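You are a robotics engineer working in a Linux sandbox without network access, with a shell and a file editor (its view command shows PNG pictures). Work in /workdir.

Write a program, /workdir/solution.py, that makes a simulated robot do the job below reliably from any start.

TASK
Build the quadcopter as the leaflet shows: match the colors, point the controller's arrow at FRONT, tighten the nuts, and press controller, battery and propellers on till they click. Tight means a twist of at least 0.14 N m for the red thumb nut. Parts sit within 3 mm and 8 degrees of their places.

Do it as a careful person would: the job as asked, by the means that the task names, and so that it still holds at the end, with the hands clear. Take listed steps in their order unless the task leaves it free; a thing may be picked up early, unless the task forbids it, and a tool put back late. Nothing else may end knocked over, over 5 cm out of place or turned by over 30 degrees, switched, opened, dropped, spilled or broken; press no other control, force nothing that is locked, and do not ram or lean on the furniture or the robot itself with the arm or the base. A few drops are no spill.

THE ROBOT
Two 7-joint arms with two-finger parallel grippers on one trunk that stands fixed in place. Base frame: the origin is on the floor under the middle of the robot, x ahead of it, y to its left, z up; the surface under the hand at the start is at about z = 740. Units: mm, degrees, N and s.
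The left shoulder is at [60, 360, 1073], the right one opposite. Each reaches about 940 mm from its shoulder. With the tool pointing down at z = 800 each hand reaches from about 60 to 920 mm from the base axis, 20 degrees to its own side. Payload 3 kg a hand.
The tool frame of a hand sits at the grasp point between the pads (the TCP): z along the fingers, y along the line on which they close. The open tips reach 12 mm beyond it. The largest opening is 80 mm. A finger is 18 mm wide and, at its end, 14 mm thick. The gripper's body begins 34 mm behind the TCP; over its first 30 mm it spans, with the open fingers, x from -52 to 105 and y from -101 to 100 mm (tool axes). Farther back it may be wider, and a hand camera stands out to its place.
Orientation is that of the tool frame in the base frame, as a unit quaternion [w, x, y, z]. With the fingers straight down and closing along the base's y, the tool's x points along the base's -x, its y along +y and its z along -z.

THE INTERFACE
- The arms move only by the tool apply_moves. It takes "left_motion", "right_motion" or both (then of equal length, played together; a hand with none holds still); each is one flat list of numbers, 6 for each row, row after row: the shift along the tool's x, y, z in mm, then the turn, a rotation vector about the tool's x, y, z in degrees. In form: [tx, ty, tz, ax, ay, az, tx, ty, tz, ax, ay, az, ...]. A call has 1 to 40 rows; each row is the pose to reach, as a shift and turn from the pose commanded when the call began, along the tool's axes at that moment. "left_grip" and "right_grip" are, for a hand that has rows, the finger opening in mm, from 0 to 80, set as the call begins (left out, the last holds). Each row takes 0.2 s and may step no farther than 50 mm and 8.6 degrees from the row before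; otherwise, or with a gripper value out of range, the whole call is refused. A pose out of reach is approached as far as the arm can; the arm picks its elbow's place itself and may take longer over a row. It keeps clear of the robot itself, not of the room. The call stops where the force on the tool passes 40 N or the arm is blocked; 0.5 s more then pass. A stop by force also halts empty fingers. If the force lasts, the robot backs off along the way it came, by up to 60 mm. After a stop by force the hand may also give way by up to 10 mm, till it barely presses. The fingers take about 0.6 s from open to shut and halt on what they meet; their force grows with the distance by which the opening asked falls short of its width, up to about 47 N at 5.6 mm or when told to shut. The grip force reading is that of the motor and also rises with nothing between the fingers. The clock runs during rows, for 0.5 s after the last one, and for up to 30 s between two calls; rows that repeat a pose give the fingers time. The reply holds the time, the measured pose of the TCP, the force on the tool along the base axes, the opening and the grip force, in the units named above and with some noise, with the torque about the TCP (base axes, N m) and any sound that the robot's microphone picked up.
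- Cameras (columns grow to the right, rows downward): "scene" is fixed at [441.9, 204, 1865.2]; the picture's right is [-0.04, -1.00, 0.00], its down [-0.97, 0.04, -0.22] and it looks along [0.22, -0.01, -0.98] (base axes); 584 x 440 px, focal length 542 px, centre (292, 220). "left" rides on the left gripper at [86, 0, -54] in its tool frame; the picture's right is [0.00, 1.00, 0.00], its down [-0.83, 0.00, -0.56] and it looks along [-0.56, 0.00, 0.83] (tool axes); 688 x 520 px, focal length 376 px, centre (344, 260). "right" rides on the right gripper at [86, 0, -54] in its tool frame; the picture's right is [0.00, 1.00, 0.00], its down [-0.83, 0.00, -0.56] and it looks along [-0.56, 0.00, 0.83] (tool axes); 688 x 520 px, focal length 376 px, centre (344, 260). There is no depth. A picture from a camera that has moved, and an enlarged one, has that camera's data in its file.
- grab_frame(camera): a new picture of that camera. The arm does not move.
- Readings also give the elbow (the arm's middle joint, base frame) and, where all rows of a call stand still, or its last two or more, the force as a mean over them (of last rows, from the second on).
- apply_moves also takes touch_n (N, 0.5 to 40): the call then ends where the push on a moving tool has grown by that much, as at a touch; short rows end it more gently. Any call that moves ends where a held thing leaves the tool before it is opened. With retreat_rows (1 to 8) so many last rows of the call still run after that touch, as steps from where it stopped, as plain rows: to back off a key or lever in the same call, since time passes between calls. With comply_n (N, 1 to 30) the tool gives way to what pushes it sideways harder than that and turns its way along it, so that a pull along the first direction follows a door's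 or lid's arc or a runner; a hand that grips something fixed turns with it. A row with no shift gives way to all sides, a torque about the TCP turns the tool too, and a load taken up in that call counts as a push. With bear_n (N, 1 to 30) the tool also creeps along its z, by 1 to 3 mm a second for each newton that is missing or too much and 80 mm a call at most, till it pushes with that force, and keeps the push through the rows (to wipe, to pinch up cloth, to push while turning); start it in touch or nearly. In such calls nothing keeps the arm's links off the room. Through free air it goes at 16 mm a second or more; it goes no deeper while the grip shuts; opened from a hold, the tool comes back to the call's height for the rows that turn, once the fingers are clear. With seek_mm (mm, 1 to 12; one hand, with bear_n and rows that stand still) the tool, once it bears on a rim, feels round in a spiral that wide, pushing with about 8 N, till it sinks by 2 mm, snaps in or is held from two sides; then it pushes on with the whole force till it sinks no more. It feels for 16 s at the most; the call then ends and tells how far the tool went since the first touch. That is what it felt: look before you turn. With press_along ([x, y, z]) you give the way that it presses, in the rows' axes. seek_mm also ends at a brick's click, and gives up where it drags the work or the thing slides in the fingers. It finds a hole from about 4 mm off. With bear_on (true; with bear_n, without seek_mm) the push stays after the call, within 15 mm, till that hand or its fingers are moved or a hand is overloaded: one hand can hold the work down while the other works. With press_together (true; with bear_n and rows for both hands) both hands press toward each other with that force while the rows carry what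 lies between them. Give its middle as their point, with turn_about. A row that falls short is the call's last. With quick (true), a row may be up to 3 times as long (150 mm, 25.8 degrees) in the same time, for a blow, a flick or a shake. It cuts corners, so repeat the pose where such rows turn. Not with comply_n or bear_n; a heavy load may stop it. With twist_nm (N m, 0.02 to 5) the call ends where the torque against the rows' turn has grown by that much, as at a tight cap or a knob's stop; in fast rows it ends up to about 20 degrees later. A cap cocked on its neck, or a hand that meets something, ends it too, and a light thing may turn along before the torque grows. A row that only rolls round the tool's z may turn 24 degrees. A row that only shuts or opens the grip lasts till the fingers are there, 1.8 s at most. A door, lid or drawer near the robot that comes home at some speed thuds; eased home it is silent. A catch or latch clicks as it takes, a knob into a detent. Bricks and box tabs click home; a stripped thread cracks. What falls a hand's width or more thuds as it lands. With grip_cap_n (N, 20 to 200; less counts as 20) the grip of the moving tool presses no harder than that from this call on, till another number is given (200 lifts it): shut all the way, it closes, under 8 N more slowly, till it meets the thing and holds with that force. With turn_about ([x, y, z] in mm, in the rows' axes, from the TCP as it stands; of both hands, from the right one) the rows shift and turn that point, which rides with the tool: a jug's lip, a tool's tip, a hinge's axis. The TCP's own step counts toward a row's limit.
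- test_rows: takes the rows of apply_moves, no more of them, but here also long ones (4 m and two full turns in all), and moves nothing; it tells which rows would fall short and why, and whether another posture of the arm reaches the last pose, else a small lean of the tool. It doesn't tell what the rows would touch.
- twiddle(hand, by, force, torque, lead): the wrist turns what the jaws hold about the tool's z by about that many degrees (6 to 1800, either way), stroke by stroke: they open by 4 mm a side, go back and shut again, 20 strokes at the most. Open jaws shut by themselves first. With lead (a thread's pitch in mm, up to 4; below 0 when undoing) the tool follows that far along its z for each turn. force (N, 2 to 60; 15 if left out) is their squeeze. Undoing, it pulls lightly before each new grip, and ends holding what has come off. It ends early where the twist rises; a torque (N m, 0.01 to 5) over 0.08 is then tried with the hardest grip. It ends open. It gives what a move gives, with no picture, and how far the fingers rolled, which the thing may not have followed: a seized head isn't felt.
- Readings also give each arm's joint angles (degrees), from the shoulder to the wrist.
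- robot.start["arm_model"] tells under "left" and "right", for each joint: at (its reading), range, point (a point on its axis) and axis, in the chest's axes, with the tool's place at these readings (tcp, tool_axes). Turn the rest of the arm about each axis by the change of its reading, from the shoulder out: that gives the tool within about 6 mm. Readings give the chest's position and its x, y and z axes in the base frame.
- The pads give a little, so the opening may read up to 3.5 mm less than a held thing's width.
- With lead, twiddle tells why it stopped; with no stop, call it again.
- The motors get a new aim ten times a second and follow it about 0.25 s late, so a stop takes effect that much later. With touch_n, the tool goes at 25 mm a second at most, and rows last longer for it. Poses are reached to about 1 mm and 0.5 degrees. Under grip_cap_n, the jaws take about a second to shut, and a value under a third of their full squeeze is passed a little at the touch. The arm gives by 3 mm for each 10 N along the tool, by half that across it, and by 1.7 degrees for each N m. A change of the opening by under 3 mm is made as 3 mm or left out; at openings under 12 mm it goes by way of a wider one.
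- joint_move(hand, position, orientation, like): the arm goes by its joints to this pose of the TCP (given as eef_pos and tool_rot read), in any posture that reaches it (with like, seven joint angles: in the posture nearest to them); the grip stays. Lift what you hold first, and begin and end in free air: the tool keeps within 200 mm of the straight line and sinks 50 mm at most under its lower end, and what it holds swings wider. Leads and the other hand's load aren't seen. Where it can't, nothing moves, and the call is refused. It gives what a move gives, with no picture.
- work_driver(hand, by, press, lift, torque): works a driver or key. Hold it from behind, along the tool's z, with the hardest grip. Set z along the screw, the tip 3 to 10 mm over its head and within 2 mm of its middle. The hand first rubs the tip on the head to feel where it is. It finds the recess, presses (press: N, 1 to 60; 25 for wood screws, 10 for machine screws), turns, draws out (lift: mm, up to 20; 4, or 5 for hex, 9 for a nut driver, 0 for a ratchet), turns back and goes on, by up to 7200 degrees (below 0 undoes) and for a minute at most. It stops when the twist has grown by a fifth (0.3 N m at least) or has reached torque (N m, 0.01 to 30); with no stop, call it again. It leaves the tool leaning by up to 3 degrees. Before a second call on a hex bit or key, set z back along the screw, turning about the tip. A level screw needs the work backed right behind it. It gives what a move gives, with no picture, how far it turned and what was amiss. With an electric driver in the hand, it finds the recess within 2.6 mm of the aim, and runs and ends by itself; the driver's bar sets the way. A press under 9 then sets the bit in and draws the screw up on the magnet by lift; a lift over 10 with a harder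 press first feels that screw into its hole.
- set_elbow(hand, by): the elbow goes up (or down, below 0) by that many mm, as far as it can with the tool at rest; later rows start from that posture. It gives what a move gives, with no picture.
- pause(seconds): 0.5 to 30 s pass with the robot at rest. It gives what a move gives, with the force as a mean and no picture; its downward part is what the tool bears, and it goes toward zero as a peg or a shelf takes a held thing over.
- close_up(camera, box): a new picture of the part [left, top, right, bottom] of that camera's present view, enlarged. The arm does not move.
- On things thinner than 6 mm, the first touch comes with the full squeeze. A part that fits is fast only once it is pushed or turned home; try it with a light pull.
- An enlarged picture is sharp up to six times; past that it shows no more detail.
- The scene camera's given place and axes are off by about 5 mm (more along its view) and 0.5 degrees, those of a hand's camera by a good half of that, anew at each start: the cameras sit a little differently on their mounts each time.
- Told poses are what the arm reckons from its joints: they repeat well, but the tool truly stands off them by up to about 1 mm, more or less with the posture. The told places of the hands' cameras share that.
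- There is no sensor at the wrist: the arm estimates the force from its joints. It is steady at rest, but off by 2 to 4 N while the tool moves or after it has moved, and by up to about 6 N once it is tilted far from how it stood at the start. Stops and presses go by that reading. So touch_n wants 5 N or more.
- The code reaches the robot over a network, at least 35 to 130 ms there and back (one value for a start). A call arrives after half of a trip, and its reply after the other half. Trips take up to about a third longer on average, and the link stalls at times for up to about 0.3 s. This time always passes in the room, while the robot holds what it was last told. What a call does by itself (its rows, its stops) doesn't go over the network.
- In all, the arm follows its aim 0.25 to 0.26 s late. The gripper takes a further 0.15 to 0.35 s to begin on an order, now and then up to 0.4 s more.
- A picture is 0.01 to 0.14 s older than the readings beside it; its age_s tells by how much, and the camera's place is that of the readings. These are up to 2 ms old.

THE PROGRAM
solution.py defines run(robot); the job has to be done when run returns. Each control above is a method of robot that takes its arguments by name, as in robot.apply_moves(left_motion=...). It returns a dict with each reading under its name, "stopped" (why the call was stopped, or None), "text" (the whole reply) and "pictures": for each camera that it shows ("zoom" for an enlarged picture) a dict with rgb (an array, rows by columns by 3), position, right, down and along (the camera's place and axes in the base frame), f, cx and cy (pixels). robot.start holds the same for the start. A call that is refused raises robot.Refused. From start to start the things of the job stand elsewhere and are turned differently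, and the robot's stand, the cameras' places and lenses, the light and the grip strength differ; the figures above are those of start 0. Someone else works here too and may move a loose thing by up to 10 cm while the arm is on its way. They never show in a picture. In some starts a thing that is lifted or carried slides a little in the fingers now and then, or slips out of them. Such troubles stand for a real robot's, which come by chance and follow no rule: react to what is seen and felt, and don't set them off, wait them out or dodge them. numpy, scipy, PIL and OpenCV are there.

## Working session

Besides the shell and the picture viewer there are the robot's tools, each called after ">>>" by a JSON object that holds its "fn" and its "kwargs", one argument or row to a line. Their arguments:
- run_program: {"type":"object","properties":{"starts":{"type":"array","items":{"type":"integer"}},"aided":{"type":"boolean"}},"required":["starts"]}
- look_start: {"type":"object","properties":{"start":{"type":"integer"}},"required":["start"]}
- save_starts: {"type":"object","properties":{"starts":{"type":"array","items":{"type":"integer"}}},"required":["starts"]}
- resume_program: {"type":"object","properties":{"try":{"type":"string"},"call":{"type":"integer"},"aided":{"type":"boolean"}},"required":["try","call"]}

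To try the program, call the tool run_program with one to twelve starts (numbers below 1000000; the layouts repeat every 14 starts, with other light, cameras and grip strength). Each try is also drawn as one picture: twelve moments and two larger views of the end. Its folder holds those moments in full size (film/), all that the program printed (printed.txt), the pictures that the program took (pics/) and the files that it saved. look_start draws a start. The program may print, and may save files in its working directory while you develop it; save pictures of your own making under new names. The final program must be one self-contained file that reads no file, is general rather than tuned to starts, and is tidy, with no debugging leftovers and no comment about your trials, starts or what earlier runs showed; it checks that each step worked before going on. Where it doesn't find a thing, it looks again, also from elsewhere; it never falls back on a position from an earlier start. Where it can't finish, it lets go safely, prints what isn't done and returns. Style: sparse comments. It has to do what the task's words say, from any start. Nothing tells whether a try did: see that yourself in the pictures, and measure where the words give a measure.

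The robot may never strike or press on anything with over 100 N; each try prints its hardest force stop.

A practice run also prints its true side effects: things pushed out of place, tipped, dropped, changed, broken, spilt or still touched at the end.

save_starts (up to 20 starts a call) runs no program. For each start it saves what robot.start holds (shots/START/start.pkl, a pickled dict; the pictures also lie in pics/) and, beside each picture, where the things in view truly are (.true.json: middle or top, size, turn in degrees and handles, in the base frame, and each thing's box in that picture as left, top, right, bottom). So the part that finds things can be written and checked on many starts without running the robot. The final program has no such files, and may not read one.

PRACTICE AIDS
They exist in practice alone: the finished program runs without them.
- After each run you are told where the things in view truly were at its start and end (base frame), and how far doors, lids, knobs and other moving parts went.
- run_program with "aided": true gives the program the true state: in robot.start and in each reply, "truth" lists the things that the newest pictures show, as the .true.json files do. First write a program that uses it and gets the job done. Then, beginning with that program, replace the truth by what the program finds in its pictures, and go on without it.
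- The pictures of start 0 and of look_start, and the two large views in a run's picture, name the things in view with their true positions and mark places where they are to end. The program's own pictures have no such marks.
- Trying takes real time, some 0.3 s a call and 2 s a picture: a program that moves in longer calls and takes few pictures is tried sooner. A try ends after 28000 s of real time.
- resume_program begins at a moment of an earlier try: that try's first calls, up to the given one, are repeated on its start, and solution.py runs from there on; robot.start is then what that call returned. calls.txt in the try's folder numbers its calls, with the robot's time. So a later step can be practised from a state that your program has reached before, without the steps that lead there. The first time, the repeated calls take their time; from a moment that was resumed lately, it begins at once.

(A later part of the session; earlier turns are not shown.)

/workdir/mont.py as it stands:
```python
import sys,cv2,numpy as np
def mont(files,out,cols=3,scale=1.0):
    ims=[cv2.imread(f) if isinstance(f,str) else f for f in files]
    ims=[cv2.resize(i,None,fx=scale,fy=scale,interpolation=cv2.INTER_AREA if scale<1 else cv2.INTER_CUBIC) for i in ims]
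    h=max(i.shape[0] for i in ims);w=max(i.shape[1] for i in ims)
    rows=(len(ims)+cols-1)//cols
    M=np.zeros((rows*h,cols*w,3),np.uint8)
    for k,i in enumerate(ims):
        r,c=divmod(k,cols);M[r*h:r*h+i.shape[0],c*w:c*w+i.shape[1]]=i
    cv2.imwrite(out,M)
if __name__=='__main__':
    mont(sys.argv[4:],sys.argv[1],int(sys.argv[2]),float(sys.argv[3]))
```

>>> {"fn": "run_program", "kwargs": {
  "starts": [154,155,156,157,158,159,160,161,166,167],
  "aided": false
}}

```text
start 154: the program ran to its end; ended at 1830 s after 1166 calls; force stops 0; side effects: none; picture: runs/033_start154/film.png
truly, at the start (base frame, mm): quadcopter belly plate middle [681.0, 82.0, 773.0], turned -47.0 degrees; orange motor arm middle [667.0, 586.0, 763.0], turned 41.0 degrees; deck spacer middle [677.0, 394.0, 758.0], turned 132.0 degrees; blue motor arm middle [768.0, 464.0, 777.0], turned 0.0 degrees; deck spacer middle [818.0, 499.0, 758.0], turned -89.0 degrees; orange motor arm middle [825.0, 306.0, 758.0], turned 83.0 degrees; deck spacer middle [678.0, 449.0, 758.0], turned -27.0 degrees; blue motor arm middle [768.0, 406.0, 777.0], turned 0.0 degrees; deck spacer middle [611.0, 441.0, 758.0], turned 149.0 degrees; battery deck middle [643.0, -93.0, 754.0], turned -109.0 degrees; orange propeller middle [762.0, -155.0, 757.0], turned -2.0 degrees; red thumb nut middle [655.0, -241.0, 758.0], turned -92.0 degrees; blue propeller middle [764.0, -97.0, 757.0], turned -2.0 degrees; red thumb nut middle [653.0, -291.0, 758.0], turned -92.0 degrees; orange propeller middle [760.0, -213.0, 757.0], turned -2.0 degrees; red thumb nut middle [601.0, -239.0, 758.0], turned -92.0 degrees
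truly, at the end (base frame, mm): quadcopter belly plate middle [647.0, 65.0, 773.0], turned -94.0 degrees; orange motor arm middle [695.0, 9.0, 770.0], turned -50.0 degrees; blue motor arm middle [592.0, 16.0, 770.0], turned -138.0 degrees; deck spacer middle [613.0, 35.0, 782.0], turned 7.0 degrees; orange motor arm middle [598.0, 119.0, 770.0], turned 133.0 degrees; blue motor arm middle [702.0, 113.0, 770.0], turned 42.0 degrees; deck spacer middle [677.0, 30.0, 782.0], turned 168.0 degrees; battery deck middle [648.0, 65.0, 798.0], turned 86.0 degrees; orange propeller middle [722.0, -23.0, 799.0], turned -50.0 degrees; red thumb nut middle [613.0, 35.0, 805.0], turned 35.0 degrees; blue propeller middle [733.0, 141.0, 799.0], turned -138.0 degrees; red thumb nut middle [677.0, 30.0, 805.0], turned -93.0 degrees; orange propeller middle [569.0, 149.0, 799.0], turned -45.0 degrees; red thumb nut middle [618.0, 99.0, 805.0], turned -44.0 degrees; blue propeller middle [561.0, -11.0, 799.0], turned -139.0 degrees; red thumb nut middle [682.0, 94.0, 805.0], turned -178.0 degrees
The quadcopter is built.

start 155: the program ran to its end; ended at 1611 s after 1043 calls; force stops 2, the hardest at 41 N; side effects: none; picture: runs/033_start155/film.png
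truly, at the start (base frame, mm): quadcopter belly plate middle [661.0, 19.0, 773.0], turned -63.0 degrees; orange motor arm middle [750.0, 407.0, 775.0], turned 27.0 degrees; deck spacer middle [612.0, 300.0, 758.0], turned 121.0 degrees; blue motor arm middle [768.0, 314.0, 777.0], turned 0.0 degrees; deck spacer middle [687.0, 236.0, 758.0], turned -46.0 degrees; orange motor arm middle [731.0, 153.0, 764.0], turned 28.0 degrees; deck spacer middle [607.0, 355.0, 758.0], turned -64.0 degrees; blue motor arm middle [768.0, 256.0, 777.0], turned 0.0 degrees; deck spacer middle [669.0, 268.0, 758.0], turned -81.0 degrees; battery deck middle [627.0, -247.0, 754.0], turned -163.0 degrees; orange propeller middle [785.0, -316.0, 757.0], turned -1.0 degrees; red thumb nut middle [680.0, -403.0, 758.0], turned -91.0 degrees; blue propeller middle [787.0, -258.0, 757.0], turned -1.0 degrees; red thumb nut middle [679.0, -453.0, 758.0], turned -91.0 degrees; orange propeller middle [784.0, -374.0, 757.0], turned -1.0 degrees; red thumb nut middle [626.0, -402.0, 758.0], turned -91.0 degrees
truly, at the end (base frame, mm): quadcopter belly plate middle [631.0, 8.0, 773.0], turned -97.0 degrees; orange motor arm middle [678.0, -49.0, 770.0], turned -50.0 degrees; deck spacer middle [596.0, -20.0, 782.0], turned -65.0 degrees; blue motor arm middle [689.0, 55.0, 770.0], turned 40.0 degrees; deck spacer middle [604.0, 44.0, 782.0], turned 162.0 degrees; orange motor arm middle [586.0, 66.0, 770.0], turned 130.0 degrees; blue motor arm middle [574.0, -37.0, 770.0], turned -142.0 degrees; deck spacer middle [667.0, 36.0, 782.0], turned -123.0 degrees; battery deck middle [631.0, 8.0, 798.0], turned 83.0 degrees; orange propeller middle [559.0, 98.0, 799.0], turned 131.0 degrees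; red thumb nut middle [595.0, -19.0, 805.0], turned 117.0 degrees; blue propeller middle [721.0, 82.0, 799.0], turned -140.0 degrees; red thumb nut middle [667.0, 36.0, 805.0], turned 137.0 degrees; orange propeller middle [705.0, -81.0, 799.0], turned -50.0 degrees; red thumb nut middle [659.0, -28.0, 805.0], turned 2.0 degrees; blue propeller middle [541.0, -62.0, 799.0], turned 37.0 degrees
The quadcopter is built.

start 156: the program ran to its end; ended at 1739 s after 1127 calls; force stops 0; side effects: none; picture: runs/033_start156/film.png
truly, at the start (base frame, mm): quadcopter belly plate middle [800.0, 131.0, 773.0], turned -79.0 degrees; orange motor arm middle [805.0, 635.0, 760.0], turned -64.0 degrees; deck spacer middle [736.0, 530.0, 758.0], turned -18.0 degrees; blue motor arm middle [818.0, 464.0, 777.0], turned 0.0 degrees; deck spacer middle [699.0, 591.0, 750.0], turned 98.0 degrees; orange motor arm middle [857.0, 333.0, 763.0], turned -1.0 degrees; deck spacer middle [713.0, 486.0, 758.0], turned 167.0 degrees; blue motor arm middle [818.0, 406.0, 777.0], turned 0.0 degrees; deck spacer middle [723.0, 430.0, 758.0], turned -67.0 degrees; battery deck middle [669.0, -68.0, 754.0], turned 8.0 degrees; orange propeller middle [830.0, -158.0, 757.0], turned -7.0 degrees; red thumb nut middle [715.0, -233.0, 758.0], turned -97.0 degrees; blue propeller middle [837.0, -101.0, 757.0], turned -7.0 degrees; red thumb nut middle [697.0, -301.0, 758.0], turned -117.0 degrees; orange propeller middle [822.0, -216.0, 757.0], turned -7.0 degrees; red thumb nut middle [662.0, -226.0, 758.0], turned -97.0 degrees
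truly, at the end (base frame, mm): quadcopter belly plate middle [688.0, 67.0, 773.0], turned -98.0 degrees; orange motor arm middle [642.0, 124.0, 770.0], turned 130.0 degrees; deck spacer middle [661.0, 102.0, 782.0], turned 31.0 degrees; blue motor arm middle [630.0, 23.0, 770.0], turned -143.0 degrees; deck spacer middle [716.0, 31.0, 782.0], turned 121.0 degrees; orange motor arm middle [732.0, 8.0, 770.0], turned -53.0 degrees; deck spacer middle [724.0, 95.0, 782.0], turned 173.0 degrees; blue motor arm middle [746.0, 113.0, 770.0], turned 39.0 degrees; deck spacer middle [652.0, 40.0, 782.0], turned -107.0 degrees; battery deck middle [689.0, 67.0, 798.0], turned -98.0 degrees; orange propeller middle [616.0, 156.0, 799.0], turned -49.0 degrees; red thumb nut middle [724.0, 94.0, 805.0], turned 0.0 degrees; blue propeller middle [778.0, 139.0, 799.0], turned 40.0 degrees; red thumb nut middle [661.0, 103.0, 805.0], turned -38.0 degrees; orange propeller middle [757.0, -26.0, 799.0], turned -54.0 degrees; red thumb nut middle [716.0, 31.0, 805.0], turned 93.0 degrees
The quadcopter is built.

start 157: the program ran to its end; ended at 2124 s after 1295 calls; force stops 0; side effects: none; picture: runs/033_start157/film.png
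truly, at the start (base frame, mm): quadcopter belly plate middle [746.0, 103.0, 773.0], turned -179.0 degrees; orange motor arm middle [827.0, 509.0, 763.0], turned 99.0 degrees; deck spacer middle [646.0, 413.0, 758.0], turned 88.0 degrees; blue motor arm middle [768.0, 414.0, 777.0], turned 0.0 degrees; deck spacer middle [687.0, 387.0, 758.0], turned -33.0 degrees; orange motor arm middle [854.0, 268.0, 760.0], turned -127.0 degrees; deck spacer middle [671.0, 529.0, 750.0], turned 78.0 degrees; blue motor arm middle [768.0, 356.0, 777.0], turned 0.0 degrees; deck spacer middle [613.0, 485.0, 758.0], turned -33.0 degrees; battery deck middle [635.0, -160.0, 754.0], turned -88.0 degrees; orange propeller middle [767.0, -207.0, 757.0], turned 2.0 degrees; red thumb nut middle [665.0, -299.0, 758.0], turned -88.0 degrees; blue propeller middle [765.0, -149.0, 757.0], turned 2.0 degrees; red thumb nut middle [667.0, -349.0, 758.0], turned -88.0 degrees; orange propeller middle [768.0, -265.0, 757.0], turned 2.0 degrees; red thumb nut middle [611.0, -301.0, 758.0], turned -88.0 degrees
truly, at the end (base frame, mm): quadcopter belly plate middle [641.0, 18.0, 773.0], turned -96.0 degrees; orange motor arm middle [687.0, -40.0, 770.0], turned -52.0 degrees; blue motor arm middle [584.0, -28.0, 770.0], turned -142.0 degrees; deck spacer middle [677.0, 46.0, 782.0], turned -176.0 degrees; orange motor arm middle [594.0, 74.0, 770.0], turned 131.0 degrees; deck spacer middle [613.0, 53.0, 782.0], turned -97.0 degrees; blue motor arm middle [698.0, 64.0, 770.0], turned 40.0 degrees; deck spacer middle [606.0, -10.0, 782.0], turned -75.0 degrees; battery deck middle [641.0, 17.0, 798.0], turned 83.0 degrees; orange propeller middle [567.0, 105.0, 799.0], turned 132.0 degrees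; red thumb nut middle [670.0, -18.0, 805.0], turned 131.0 degrees; blue propeller middle [552.0, -54.0, 799.0], turned -142.0 degrees; red thumb nut middle [606.0, -11.0, 805.0], turned -20.0 degrees; orange propeller middle [712.0, -73.0, 799.0], turned -52.0 degrees; red thumb nut middle [677.0, 46.0, 805.0], turned -37.0 degrees; blue propeller middle [730.0, 91.0, 799.0], turned 40.0 degrees
Trouble: the plate slipped out of the fingers
Trouble: the spacer slipped out of the fingers
Trouble: the battery slipped out of the fingers
The quadcopter is built.

start 158: the program ran to its end; ended at 1861 s after 1203 calls; force stops 0; side effects: none; picture: runs/033_start158/film.png
truly, at the start (base frame, mm): quadcopter belly plate middle [694.0, 144.0, 773.0], turned 141.0 degrees; orange motor arm middle [761.0, 465.0, 777.0], turned -2.0 degrees; deck spacer middle [696.0, 540.0, 750.0], turned -30.0 degrees; blue motor arm middle [638.0, 357.0, 768.0], turned 178.0 degrees; deck spacer middle [799.0, 551.0, 750.0], turned 160.0 degrees; orange motor arm middle [867.0, 343.0, 760.0], turned 109.0 degrees; deck spacer middle [833.0, 546.0, 750.0], turned -75.0 degrees; blue motor arm middle [579.0, 518.0, 758.0], turned -73.0 degrees; deck spacer middle [675.0, 466.0, 758.0], turned 58.0 degrees; battery deck middle [653.0, -159.0, 754.0], turned -87.0 degrees; orange propeller middle [785.0, -203.0, 757.0], turned 3.0 degrees; red thumb nut middle [686.0, -297.0, 758.0], turned -87.0 degrees; blue propeller middle [782.0, -145.0, 757.0], turned 3.0 degrees; red thumb nut middle [704.0, -343.0, 758.0], turned 24.0 degrees; orange propeller middle [788.0, -261.0, 757.0], turned 3.0 degrees; red thumb nut middle [632.0, -300.0, 758.0], turned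 -87.0 degrees
truly, at the end (base frame, mm): quadcopter belly plate middle [644.0, 21.0, 773.0], turned -95.0 degrees; orange motor arm middle [692.0, -35.0, 770.0], turned -49.0 degrees; deck spacer middle [679.0, 50.0, 782.0], turned -54.0 degrees; blue motor arm middle [700.0, 70.0, 770.0], turned 42.0 degrees; deck spacer middle [609.0, -8.0, 782.0], turned 35.0 degrees; orange motor arm middle [596.0, 76.0, 770.0], turned 133.0 degrees; blue motor arm middle [588.0, -27.0, 770.0], turned -139.0 degrees; deck spacer middle [615.0, 55.0, 782.0], turned 138.0 degrees; battery deck middle [644.0, 21.0, 798.0], turned 85.0 degrees; orange propeller middle [568.0, 106.0, 799.0], turned 133.0 degrees; red thumb nut middle [673.0, -14.0, 805.0], turned 87.0 degrees; blue propeller middle [557.0, -54.0, 799.0], turned -139.0 degrees; red thumb nut middle [609.0, -8.0, 805.0], turned 78.0 degrees; orange propeller middle [719.0, -66.0, 799.0], turned 131.0 degrees; red thumb nut middle [615.0, 56.0, 805.0], turned 16.0 degrees; blue propeller middle [730.0, 98.0, 799.0], turned 43.0 degrees
Trouble: the fingers met something on their way to the deck
The quadcopter is built.

start 159: the program ran to its end; ended at 1664 s after 1069 calls; force stops 2, the hardest at 49 N; side effects: none; picture: runs/033_start159/film.png
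truly, at the start (base frame, mm): quadcopter belly plate middle [694.0, -29.0, 773.0], turned -175.0 degrees; orange motor arm middle [772.0, 366.0, 777.0], turned -1.0 degrees; deck spacer middle [777.0, 443.0, 750.0], turned -151.0 degrees; blue motor arm middle [771.0, 308.0, 777.0], turned -1.0 degrees; deck spacer middle [611.0, 340.0, 758.0], turned 122.0 degrees; orange motor arm middle [739.0, 155.0, 768.0], turned 0.0 degrees; deck spacer middle [651.0, 364.0, 758.0], turned -108.0 degrees; blue motor arm middle [770.0, 250.0, 777.0], turned -1.0 degrees; deck spacer middle [759.0, 407.0, 758.0], turned 125.0 degrees; battery deck middle [646.0, -265.0, 754.0], turned -87.0 degrees; orange propeller middle [778.0, -309.0, 757.0], turned 3.0 degrees; red thumb nut middle [679.0, -403.0, 758.0], turned -87.0 degrees; blue propeller middle [775.0, -251.0, 757.0], turned 3.0 degrees; red thumb nut middle [680.0, -443.0, 758.0], turned -162.0 degrees; orange propeller middle [781.0, -367.0, 757.0], turned 3.0 degrees; red thumb nut middle [625.0, -406.0, 758.0], turned -87.0 degrees
truly, at the end (base frame, mm): quadcopter belly plate middle [645.0, 6.0, 773.0], turned -93.0 degrees; orange motor arm middle [695.0, -48.0, 770.0], turned -46.0 degrees; deck spacer middle [611.0, -24.0, 782.0], turned -9.0 degrees; blue motor arm middle [699.0, 54.0, 770.0], turned 42.0 degrees; deck spacer middle [675.0, -28.0, 782.0], turned 122.0 degrees; orange motor arm middle [595.0, 60.0, 770.0], turned 133.0 degrees; deck spacer middle [614.0, 39.0, 782.0], turned -112.0 degrees; blue motor arm middle [590.0, -43.0, 770.0], turned -139.0 degrees; deck spacer middle [679.0, 36.0, 782.0], turned -103.0 degrees; battery deck middle [644.0, 5.0, 798.0], turned 87.0 degrees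; orange propeller middle [723.0, -78.0, 799.0], turned 134.0 degrees; red thumb nut middle [611.0, -24.0, 805.0], turned 59.0 degrees; blue propeller middle [559.0, -71.0, 799.0], turned 41.0 degrees; red thumb nut middle [679.0, 36.0, 805.0], turned -76.0 degrees; orange propeller middle [567.0, 90.0, 799.0], turned 134.0 degrees; red thumb nut middle [675.0, -28.0, 805.0], turned -77.0 degrees
The quadcopter is built.

start 160: the program ran to its end; ended at 1993 s after 1369 calls; force stops 0; side effects: none; picture: runs/033_start160/film.png
truly, at the start (base frame, mm): quadcopter belly plate middle [713.0, 95.0, 773.0], turned 4.0 degrees; orange motor arm middle [716.0, 574.0, 775.0], turned 108.0 degrees; deck spacer middle [614.0, 507.0, 758.0], turned 179.0 degrees; blue motor arm middle [774.0, 600.0, 758.0], turned -99.0 degrees; deck spacer middle [609.0, 443.0, 758.0], turned -25.0 degrees; orange motor arm middle [750.0, 224.0, 753.0], turned 165.0 degrees; deck spacer middle [844.0, 474.0, 758.0], turned 51.0 degrees; blue motor arm middle [768.0, 406.0, 777.0], turned 0.0 degrees; deck spacer middle [641.0, 592.0, 750.0], turned -76.0 degrees; battery deck middle [638.0, -106.0, 754.0], turned -81.0 degrees; orange propeller middle [774.0, -136.0, 757.0], turned 9.0 degrees; red thumb nut middle [685.0, -240.0, 758.0], turned -81.0 degrees; blue propeller middle [765.0, -79.0, 757.0], turned 9.0 degrees; red thumb nut middle [690.0, -306.0, 758.0], turned -21.0 degrees; orange propeller middle [783.0, -193.0, 757.0], turned 9.0 degrees; red thumb nut middle [632.0, -248.0, 758.0], turned -81.0 degrees
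truly, at the end (base frame, mm): quadcopter belly plate middle [642.0, 79.0, 773.0], turned -95.0 degrees; orange motor arm middle [689.0, 23.0, 770.0], turned -49.0 degrees; blue motor arm middle [697.0, 127.0, 770.0], turned 42.0 degrees; deck spacer middle [607.0, 50.0, 782.0], turned -108.0 degrees; orange motor arm middle [594.0, 134.0, 770.0], turned 132.0 degrees; deck spacer middle [671.0, 44.0, 782.0], turned -162.0 degrees; blue motor arm middle [585.0, 32.0, 770.0], turned -141.0 degrees; deck spacer middle [676.0, 108.0, 782.0], turned -2.0 degrees; battery deck middle [642.0, 78.0, 798.0], turned 85.0 degrees; orange propeller middle [566.0, 165.0, 799.0], turned -47.0 degrees; red thumb nut middle [607.0, 50.0, 805.0], turned 97.0 degrees; blue propeller middle [728.0, 155.0, 799.0], turned -138.0 degrees; red thumb nut middle [671.0, 44.0, 805.0], turned 70.0 degrees; orange propeller middle [717.0, -8.0, 799.0], turned 131.0 degrees; red thumb nut middle [677.0, 108.0, 805.0], turned 77.0 degrees; blue propeller middle [553.0, 6.0, 799.0], turned 39.0 degrees
The quadcopter is built.

start 161: the program ran to its end; ended at 2262 s after 1534 calls; force stops 1, the hardest at 40 N; side effects: none; picture: runs/033_start161/film.png
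truly, at the start (base frame, mm): quadcopter belly plate middle [664.0, -97.0, 773.0], turned -139.0 degrees; orange motor arm middle [778.0, 316.0, 777.0], turned -3.0 degrees; deck spacer middle [562.0, 300.0, 750.0], turned -163.0 degrees; blue motor arm middle [776.0, 258.0, 777.0], turned -3.0 degrees; deck spacer middle [680.0, 211.0, 758.0], turned 84.0 degrees; orange motor arm middle [806.0, 30.0, 753.0], turned -1.0 degrees; deck spacer middle [694.0, 398.0, 750.0], turned -53.0 degrees; blue motor arm middle [806.0, 185.0, 766.0], turned 174.0 degrees; deck spacer middle [765.0, 396.0, 750.0], turned -126.0 degrees; battery deck middle [662.0, -318.0, 754.0], turned -87.0 degrees; orange propeller middle [794.0, -363.0, 757.0], turned 3.0 degrees; red thumb nut middle [694.0, -457.0, 758.0], turned -87.0 degrees; blue propeller middle [791.0, -305.0, 757.0], turned 3.0 degrees; red thumb nut middle [697.0, -507.0, 758.0], turned -87.0 degrees; orange propeller middle [790.0, -409.0, 755.0], turned 14.0 degrees; red thumb nut middle [640.0, -459.0, 758.0], turned -87.0 degrees
truly, at the end (base frame, mm): quadcopter belly plate middle [643.0, -13.0, 773.0], turned -98.0 degrees; orange motor arm middle [689.0, -70.0, 770.0], turned -50.0 degrees; blue motor arm middle [585.0, -58.0, 770.0], turned -142.0 degrees; deck spacer middle [680.0, 14.0, 782.0], turned -62.0 degrees; orange motor arm middle [598.0, 46.0, 770.0], turned 127.0 degrees; deck spacer middle [607.0, -41.0, 782.0], turned 80.0 degrees; blue motor arm middle [702.0, 31.0, 770.0], turned 37.0 degrees; deck spacer middle [616.0, 23.0, 782.0], turned -65.0 degrees; battery deck middle [643.0, -13.0, 798.0], turned 81.0 degrees; orange propeller middle [715.0, -102.0, 799.0], turned -51.0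 degrees; red thumb nut middle [607.0, -40.0, 805.0], turned 153.0 degrees; blue propeller middle [553.0, -84.0, 799.0], turned 38.0 degrees; red thumb nut middle [679.0, 14.0, 805.0], turned -11.0 degrees; orange propeller middle [573.0, 79.0, 799.0], turned -52.0 degrees; red thumb nut middle [670.0, -49.0, 805.0], turned 42.0 degrees; blue propeller middle [735.0, 55.0, 799.0], turned 37.0 degrees
Trouble: a nut has not come tight
Trouble: the fingers met something on their way to the orange propeller
The quadcopter is built.

start 166: the program ran to its end; ended at 2066 s after 1272 calls; force stops 1, the hardest at 43 N; side effects: none; picture: runs/033_start166/film.png
truly, at the start (base frame, mm): quadcopter belly plate middle [708.0, -30.0, 773.0], turned 119.0 degrees; orange motor arm middle [767.0, 483.0, 758.0], turned -99.0 degrees; deck spacer middle [830.0, 454.0, 758.0], turned 78.0 degrees; blue motor arm middle [767.0, 364.0, 777.0], turned 0.0 degrees; deck spacer middle [698.0, 464.0, 758.0], turned 117.0 degrees; orange motor arm middle [692.0, 214.0, 758.0], turned -64.0 degrees; deck spacer middle [712.0, 424.0, 758.0], turned -167.0 degrees; blue motor arm middle [767.0, 306.0, 777.0], turned 0.0 degrees; deck spacer middle [610.0, 473.0, 750.0], turned -19.0 degrees; battery deck middle [629.0, -203.0, 754.0], turned 25.0 degrees; orange propeller middle [796.0, -257.0, 757.0], turned 2.0 degrees; red thumb nut middle [695.0, -350.0, 758.0], turned -88.0 degrees; blue propeller middle [794.0, -199.0, 757.0], turned 2.0 degrees; red thumb nut middle [692.0, -409.0, 758.0], turned 4.0 degrees; orange propeller middle [798.0, -315.0, 757.0], turned 2.0 degrees; red thumb nut middle [642.0, -352.0, 758.0], turned -88.0 degrees
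truly, at the end (base frame, mm): quadcopter belly plate middle [645.0, 0.0, 773.0], turned -92.0 degrees; orange motor arm middle [695.0, -53.0, 770.0], turned -46.0 degrees; blue motor arm middle [591.0, -50.0, 770.0], turned -137.0 degrees; deck spacer middle [678.0, 32.0, 782.0], turned 180.0 degrees; orange motor arm middle [593.0, 53.0, 770.0], turned 136.0 degrees; deck spacer middle [613.0, 33.0, 782.0], turned 117.0 degrees; blue motor arm middle [697.0, 52.0, 770.0], turned 46.0 degrees; battery deck middle [644.0, 0.0, 798.0], turned -92.0 degrees; orange propeller middle [724.0, -82.0, 799.0], turned 133.0 degrees; red thumb nut middle [614.0, 33.0, 805.0], turned 29.0 degrees; blue propeller middle [561.0, -79.0, 799.0], turned 44.0 degrees; red thumb nut middle [678.0, 31.0, 805.0], turned -142.0 degrees; orange propeller middle [563.0, 82.0, 799.0], turned 137.0 degrees; red thumb nut middle [675.0, -33.0, 805.0], turned -21.0 degrees; blue propeller middle [726.0, 82.0, 799.0], turned 46.0 degrees; red thumb nut middle [611.0, -31.0, 805.0], turned 53.0 degrees
Trouble: the fingers met something on their way to the orange arm
The quadcopter is built.

start 167: the program ran to its end; ended at 1815 s after 1177 calls; force stops 1, the hardest at 43 N; side effects: none; picture: runs/033_start167/film.png
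truly, at the start (base frame, mm): quadcopter belly plate middle [747.0, 77.0, 773.0], turned -87.0 degrees; orange motor arm middle [815.0, 457.0, 768.0], turned -87.0 degrees; deck spacer middle [681.0, 467.0, 758.0], turned -60.0 degrees; blue motor arm middle [738.0, 560.0, 760.0], turned -7.0 degrees; deck spacer middle [676.0, 342.0, 758.0], turned -158.0 degrees; orange motor arm middle [840.0, 233.0, 756.0], turned 77.0 degrees; deck spacer middle [627.0, 544.0, 750.0], turned -58.0 degrees; blue motor arm middle [768.0, 356.0, 777.0], turned 0.0 degrees; deck spacer middle [616.0, 368.0, 758.0], turned -117.0 degrees; battery deck middle [628.0, -144.0, 754.0], turned -93.0 degrees; orange propeller middle [756.0, -201.0, 757.0], turned -3.0 degrees; red thumb nut middle [648.0, -285.0, 758.0], turned -93.0 degrees; blue propeller middle [758.0, -143.0, 757.0], turned -3.0 degrees; red thumb nut middle [645.0, -335.0, 758.0], turned -93.0 degrees; orange propeller middle [753.0, -258.0, 757.0], turned -3.0 degrees; red thumb nut middle [594.0, -282.0, 758.0], turned -93.0 degrees
truly, at the end (base frame, mm): quadcopter belly plate middle [643.0, 16.0, 773.0], turned -97.0 degrees; orange motor arm middle [688.0, -43.0, 770.0], turned -53.0 degrees; deck spacer middle [615.0, 51.0, 782.0], turned 28.0 degrees; blue motor arm middle [702.0, 61.0, 770.0], turned 38.0 degrees; deck spacer middle [607.0, -12.0, 782.0], turned -149.0 degrees; orange motor arm middle [597.0, 73.0, 770.0], turned 129.0 degrees; deck spacer middle [679.0, 44.0, 782.0], turned -113.0 degrees; blue motor arm middle [585.0, -29.0, 770.0], turned -142.0 degrees; battery deck middle [643.0, 16.0, 798.0], turned 82.0 degrees; orange propeller middle [713.0, -76.0, 799.0], turned 127.0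 degrees; red thumb nut middle [607.0, -12.0, 805.0], turned -81.0 degrees; blue propeller middle [734.0, 86.0, 799.0], turned -142.0 degrees; red thumb nut middle [671.0, -20.0, 805.0], turned 105.0 degrees; orange propeller middle [571.0, 105.0, 799.0], turned -50.0 degrees; red thumb nut middle [679.0, 43.0, 805.0], turned -105.0 degrees; blue propeller middle [552.0, -55.0, 799.0], turned 38.0 degrees
Trouble: the spacer is not in the fingers as it should be
The quadcopter is built.
```

```bash
cd /workdir; ls runs/033_start161 runs/033_start161/film; ls runs/033_start161/pics | tail -5; cat runs/033_start161/printed.txt; sed -n 900,910p runs/033_start161/calls.txt | cut -c1-300; cat t35.py; cat t34.py
```

```text
runs/033_start161:
calls.txt
film
film.png
pics
printed.txt
solution.py

runs/033_start161/film:
00_0s.png
01_87s.png
02_153s.png
03_217s.png
04_336s.png
05_528s.png
06_807s.png
07_1060s.png
08_1316s.png
09_1539s.png
10_1892s.png
11_2262s.png
987_right.png
991_right.json
991_right.png
995_right.json
995_right.png
Trouble: a nut has not come tight
Trouble: the fingers met something on their way to the orange propeller
The quadcopter is built.
900 1373.3 s pause
901 1374.5 s apply_moves
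902 1376.1 s apply_moves
903 1376.5 s test_rows
904 1379.5 s apply_moves
905 1379.6 s test_rows
906 1379.7 s grab_frame
907 1381.8 s apply_moves
908 1384.9 s apply_moves
909 1386.1 s apply_moves
910 1386.2 s test_rows
"""montage of the views after the controller's mount and at the end"""
import sys,glob,re,cv2
from mont import mont
ims=[]
for d in sorted(glob.glob(f'runs/{sys.argv[1]}_*')):
    L=open(d+'/dev.txt').read().split('\n')
    i=[k for k,l in enumerate(L) if 'plan controller' in l]
    if not i: continue
    n=[int(l[1:].split()[0]) for l in L[i[-1]:] if ' check ' in l][0]
    im=cv2.imread(f'{d}/s{n:04d}_reg.jpg')[:520,:688].copy(); cv2.putText(im,d[-3:],(10,40),0,1.4,(255,255,255),3); ims.append(im)
mont(ims,'v/a.png',4,0.6)
import sys,glob,re,numpy as np
for d in sorted(glob.glob(f'runs/{sys.argv[1]}_*')):
    out=[];cur=[];last=None;snaps=0;prev=''
    for l in open(d+'/dev.txt'):
        if 'twist [' in l: last=np.array([float(v) for v in l.split('twist [')[1].split(']')[0].split()])
        m=re.search(r' turn (\d+) (\d+) (\S+) (\d) ',l)
        if m and 'twist [' in prev:
            cur.append(f"{last[1:].mean():.2f}")
            if m[4]=='2': out.append(f"({m[3]}) "+' '.join(cur)); cur=[]
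        snaps+=bool(re.search(r"said .*heard.*(snap|click)",l))
        if 'said' not in l: prev=l
        if re.search('crack|thud',l) and 'said' in l: out.append('!'+l.split('said')[1].strip()[:40])
    print(d[-3:],snaps,' | '.join(out))
```

View /workdir/runs/033_start161/film.png

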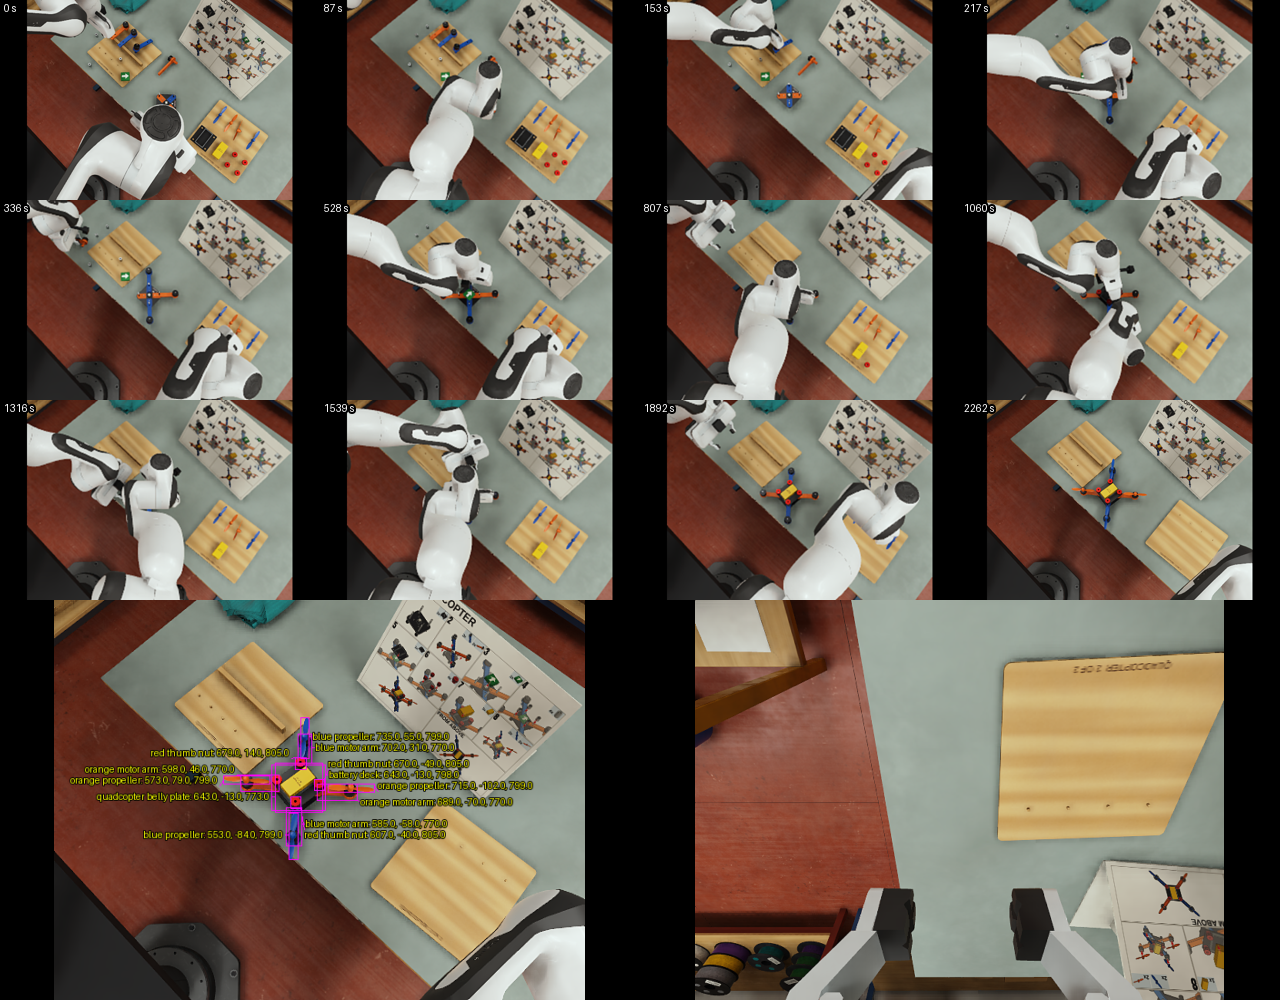

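```bash
cd /workdir && cat > t60.py <<'E'
"""twist measurements (runs of >=8 short apply_moves) per nut from calls.txt of a plain run"""
import sys,glob
for d in sorted(glob.glob(f'runs/{sys.argv[1]}_*')):
    L=[l.split() for l in open(d+'/calls.txt') if l[0].isdigit()]
    t=[float(l[1]) for l in L]; n=[l[3] for l in L]
    runs=[];i=1
    while i<len(L):
        j=i
        while j<len(L) and n[j]=='apply_moves' and 0.7<t[j]-t[j-1]<1.15: j+=1
        if j-i>=7: runs.append((int(L[i][0]),t[i]))
        i=max(j,i+1)
    s='';prev=None
    for c,tt in runs:
        s+=(f' | {c}' if prev is None or tt-prev>25 else '.'); prev=tt
    print(d[-3:],s)
E
python3 t60.py 033; grep -h " turn " runs/032_start150/dev.txt | head -30
```

```text
154  | 621 | 663. | 705 | 749. | 792 | 835. | 874 | 917....
155  | 554 | 597. | 639 | 682. | 768. | 866
156  | 573 | 627 | 657 | 701.... | 781 | 824.. | 876 | 918.
157  | 731 | 777. | 819 | 863. | 907 | 952. | 992 | 1034.
158  | 705 | 746 | 790 | 831 | 876 | 917. | 960 | 1015
159  | 517 | 561. | 600 | 646.... | 728 | 771. | 815 | 857.
160  | 669 | 711. | 752 | 794. | 836 | 881................. | 1113 | 1156.
161  | 621 | 664. | 707 | 751. | 796 | 838.... | 916 | 959................ | 1228..
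166  | 740 | 784. | 829 | 871. | 914 | 957. | 998 | 1040....
167  | 715 | 757 | 800. | 845 | 889. | 983
[727 1039s 1925 c137]   turn 282 282 0.03 0 21.1 [-2.4 -0.9 -2.3] [-5.1 -0.2  1.2]
[731 1050s 1991 c137]   turn 564 282 0.03 0 20.8 [-4.9  1.3 -2.5] [-4.  -0.5  1.5]
[735 1061s 2052 c137]   turn 846 282 0.03 0 21.1 [-3.7  0.6  0.6] [-4.5 -0.7  1.6]
[739 1072s 2116 c137]   turn 1128 282 0.03 0 20.8 [-0.4 -1.3 -0.9] [-5.5 -0.5  0.7]
[743 1084s 2174 c137]   turn 1410 282 0.03 0 21.1 [-2.5  2.2 -1.3] [-4.6 -1.7  0.7]
[747 1096s 2233 c137]   turn 1692 282 0.03 0 20.8 [-2.  -1.8 -2. ] [-5.1 -1.5  0.5]
[751 1108s 2293 c137]   turn 1974 282 0.03 0 20.8 [-4.7  1.  -1.5] [-5.3 -1.4  0.6]
[755 1117s 2340 c138]   turn 2130 282 0.03 0 21.1 [-2.8  0.  -1.6] [-6.9  0.3  1.8]
[767 1128s 2390 c138]   turn 2130 282 0.03 1 20.8 [-6.1 -0.7 -2.3] [-4.5  0.6  0.3]
[779 1139s 2446 c138]   turn 2130 282 0.03 2 21.1 [-5.2 -1.2  0.1] [-5.8  2.2  0. ]
[813 1196s 2630 c139]   turn 282 282 0.17 0 21.1 [-0.8 -1.5 -0.2] [-6.7 -0.4  1.2]
[817 1208s 2672 c140]   turn 564 282 0.17 0 20.8 [ 1.8 -0.8 -3. ] [-6.7 -0.8  0.4]
[821 1220s 2714 c140]   turn 846 282 0.17 0 21.1 [-2.3 -2.  -1.3] [-3.7  0.8  1. ]
[825 1231s 2751 c140]   turn 1128 282 0.17 0 21.1 [ 0.  -0.9 -1.6] [-7.1 -0.4  1.3]
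[829 1243s 2798 c140]   turn 1410 282 0.17 0 20.8 [-0.9  0.7 -0.3] [-5.4  0.   0.6]
[833 1255s 2845 c140]   turn 1692 282 0.17 0 21.1 [-2.6 -2.5 -3.1] [-2.3  2.7  0.4]
[837 1267s 2896 c140]   turn 1974 282 0.17 0 20.5 [-0.3 -0.1 -1.5] [-4.6  1.   0.5]
[841 1278s 2934 c140]   turn 2130 282 0.17 0 20.8 [ 0.4 -1.  -0.8] [-5.1  1.   0.1]
[853 1290s 2978 c140]   turn 2130 282 0.17 1 20.5 [-2.8 -4.2 -0.2] [-5.6  2.6 -0.1]
[865 1300s 3022 c140]   turn 2130 282 0.17 2 20.8 [-0.7 -2.4  0.8] [-5.9  3.3 -0.3]
[898 1349s 3169 c142]   turn 282 282 0.15 0 21.1 [-0.8 -0.7  0.5] [-5.9  3.  -1.3]
[902 1361s 3224 c142]   turn 564 282 0.15 0 20.8 [-3.6  0.4 -1. ] [-4.6  1.7 -2.2]
[906 1373s 3276 c142]   turn 846 282 0.15 0 21.1 [-1.1  0.  -0.8] [-5.4  1.4 -2.6]
[910 1385s 3331 c142]   turn 1128 282 0.15 0 20.8 [-1.3 -1.8 -1.6] [-6.5  2.7 -3.2]
[914 1398s 3388 c142]   turn 1410 282 0.15 0 20.8 [-6.  -0.1 -0.8] [-3.5  1.6 -3. ]
[918 1409s 3440 c142]   turn 1692 282 0.15 0 21.1 [-1.2 -0.3 -0.8] [-6.2  3.2 -3.1]
[922 1421s 3484 c142]   turn 1974 282 0.15 0 20.5 [-2.5  0.  -1.7] [-4.6  1.3 -3.1]
[926 1431s 3521 c142]   turn 2130 282 0.15 0 21.1 [-1.3 -2.4 -0.3] [-6.5  2.4 -2.1]
[938 1442s 3569 c143]   turn 2130 282 0.15 1 20.8 [-2.8 -0.4  0.3] [-5.5  1.7 -3.3]
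[950 1452s 3617 c143]   turn 2130 282 0.15 2 21.1 [-3.  -0.7  1.4] [-6.6  2.4 -3.1]
```

```bash
cd /workdir; python3 t34.py 032; python3 t34.py 031
```

```text
142 6 (-0.14) -0.14 0.03 0.17 | (-0.03) -0.03 0.06 0.10 0.11 | (-0.05) -0.05 0.12 0.10 | (-0.06) -0.06 0.07 0.18
143 6 (0.02) 0.02 0.26 0.27 | (0.01) 0.01 0.15 0.21 | (-0.01) -0.01 0.21 0.38 | (0.09) 0.09 0.27 0.31
144 6 (-0.01) -0.01 0.13 0.17 | (-0.06) -0.06 0.16 0.23 | (0.04) 0.04 0.27 0.34 | (0.09) 0.09 0.25 0.27
146 6 (0.05) 0.05 0.20 0.31 | (0.07) 0.07 0.21 0.35 | (0.05) 0.05 0.28 0.36 | (0.12) 0.12 0.21 0.39
147 6 (0.08) 0.08 0.26 0.30 | (0.04) 0.04 0.23 0.31 | (0.16) 0.16 0.31 0.45 | (0.21) 0.21 0.27 0.43 0.48
148 6 (0.12) 0.12 0.31 0.43 | (0.14) 0.14 0.27 0.32 | (-0.17) -0.17 -0.01 -0.05 | (-0.24) -0.24 -0.07 -0.08
149 6 (0.1) 0.10 0.28 0.33 | (0.1) 0.10 0.29 0.33 | (-0.09) -0.09 0.22 0.21 | (-0.04) -0.04 0.13 0.12
150 6 (0.03) 0.03 0.15 0.31 | (0.17) 0.17 0.29 0.38 | (0.15) 0.15 0.26 0.39 | (0.02) 0.02 0.10 0.30 0.21
151 6 (0.02) 0.02 0.11 0.26 | (0.0) 0.00 0.21 0.21 | (0.1) 0.10 0.18 0.31 0.28 | (0.09) 0.09 0.22 0.37
152 6 (0.03) 0.03 0.17 0.34 | (0.05) 0.05 0.17 0.25 | (0.06) 0.06 0.21 0.28 | (0.07) 0.07 0.12 0.27 0.29
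126 6 (0.06) 0.06 0.27 0.29 | (0.08) 0.08 0.21 0.34 | (0.01) 0.01 0.24 0.28 | (0.04) 0.04 0.06 0.03 0.12 0.33 0.25
127 6 (0.06) 0.06 0.18 0.27 | (-0.01) -0.01 0.12 0.17 | (-0.02) -0.02 0.17 0.11 | (0.07) 0.07 0.21 0.27
128 6 (0.16) 0.16 0.29 0.33 | (0.08) 0.08 0.21 0.25 | (0.08) 0.08 0.17 0.25 0.14 0.21 0.27 | (0.05) 0.05 0.10 0.20 0.13 0.19 0.27
131 6 (-0.05) -0.05 0.14 0.17 | (-0.08) -0.04 -0.08 -0.08 0.10 0.05 | (0.1) 0.11 0.34 0.22 | (0.16) 0.16 0.20 0.36 0.39
132 6 (-0.14) -0.14 0.08 0.24 | (-0.06) -0.06 0.01 0.19 0.15 | (-0.06) -0.05 0.18 0.19 | (-0.15) -0.05 -0.15 -0.12 -0.09 -0.05 -0.13 -0.07 0.05 0.13
133 5 (-0.08) -0.08 -0.16 0.09 0.11 | (-0.1) 0.13 0.07 | (-0.12) -0.14 -0.12 -0.11 -0.14 -0.15 -0.17 -0.05 0.08 0.13 | (-0.12) -0.12 0.05 0.13 | (-0.15) -0.15 0.01 0.11
134 6 (0.02) 0.03 0.02 0.02 0.01 -0.03 0.04 0.11 0.23 | (0.12) 0.12 0.17 0.37 0.30 | (-0.01) -0.01 0.19 0.16 | (0.15) 0.15 0.30 0.26
135 6 (0.0) 0.00 0.11 0.23 | (0.13) 0.13 0.17 0.34 0.44 | (0.01) 0.01 0.12 0.31 | (0.05) 0.17 0.19 0.35
137 5 (0.07) 0.07 0.19 0.22 | (-0.07) -0.07 0.07 0.15 | (-0.07) -0.07 0.14 0.15 | (0.19) 0.06 0.12 0.07 0.08 0.26 0.22 0.24 0.21 0.24 0.17 0.28 0.28 0.28
139 6 (-0.08) -0.08 0.05 0.10 | (-0.1) -0.10 0.08 0.06 | (-0.07) -0.07 0.17 0.12 | (-0.04) -0.04 0.09 0.14
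```

```bash
cd /workdir && ls runs/033_start161/pics/*.png | sed 's/.*\///' | sort -n | awk -F_ '$1>895 && $1<1290' | tr '\n' ' '; echo; ls runs/033_start160/pics/*.png | sed 's/.*\///' | sort -n | awk -F_ '$1>820 && $1<1120' | tr '\n' ' '; cat mont.py
```

```text
902_right.png 915_right.png 927_right.png 939_right.png 961_left.png 970_right.png 983_right.png 987_right.png 991_right.png 995_right.png 1000_right.png 1004_right.png 1009_right.png 1013_right.png 1025_right.png 1037_right.png 1049_right.png 1062_right.png 1074_right.png 1086_right.png 1098_right.png 1110_right.png 1122_right.png 1134_right.png 1146_right.png 1159_right.png 1171_right.png 1183_right.png 1195_right.png 1207_right.png 1219_right.png 1232_right.png 1247_left.png 1248_zoom.png 1251_left.png 1252_zoom.png 1256_left.png 1257_zoom.png 1260_right.png 1261_zoom.png 1265_right.png 1266_zoom.png 1269_right.png 1270_zoom.png 1278_left.png 1287_right.png 
823_right.png 827_right.png 831_right.png 835_right.png 839_right.png 844_right.png 856_right.png 881_right.png 888_left.png 902_left.png 906_left.png 911_left.png 915_left.png 921_left.png 925_left.png 929_left.png 933_left.png 945_left.png 957_left.png 969_left.png 982_left.png 994_left.png 1006_left.png 1018_left.png 1030_left.png 1042_left.png 1054_left.png 1067_left.png 1079_left.png 1091_left.png 1103_left.png 1115_left.png import sys,cv2,numpy as np
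def mont(files,out,cols=3,scale=1.0):
    ims=[cv2.imread(f) if isinstance(f,str) else f for f in files]
    ims=[cv2.resize(i,None,fx=scale,fy=scale,interpolation=cv2.INTER_AREA if scale<1 else cv2.INTER_CUBIC) for i in ims]
    h=max(i.shape[0] for i in ims);w=max(i.shape[1] for i in ims)
    rows=(len(ims)+cols-1)//cols
    M=np.zeros((rows*h,cols*w,3),np.uint8)
    for k,i in enumerate(ims):
        r,c=divmod(k,cols);M[r*h:r*h+i.shape[0],c*w:c*w+i.shape[1]]=i
    cv2.imwrite(out,M)
if __name__=='__main__':
    mont(sys.argv[4:],sys.argv[1],int(sys.argv[2]),float(sys.argv[3]))
```

```bash
cd /workdir && python3 - <<'E'
import cv2
from mont import mont
d='runs/033_start161/pics/'
ims=[]
for n in [970,983,987,991,995,1000,1004,1009,1013,1025,1037,1049,1062,1074,1086,1098,1110,1122,1134,1146,1159,1171,1183,1195,1207,1219,1232]:
    im=cv2.imread(f'{d}{n}_right.png')[230:430,244:444].copy(); cv2.putText(im,str(n),(3,15),0,0.5,(255,255,0),1); ims.append(im)
mont(ims,'v/a.png',7,1.1)
E
```

```text
(no output)
```

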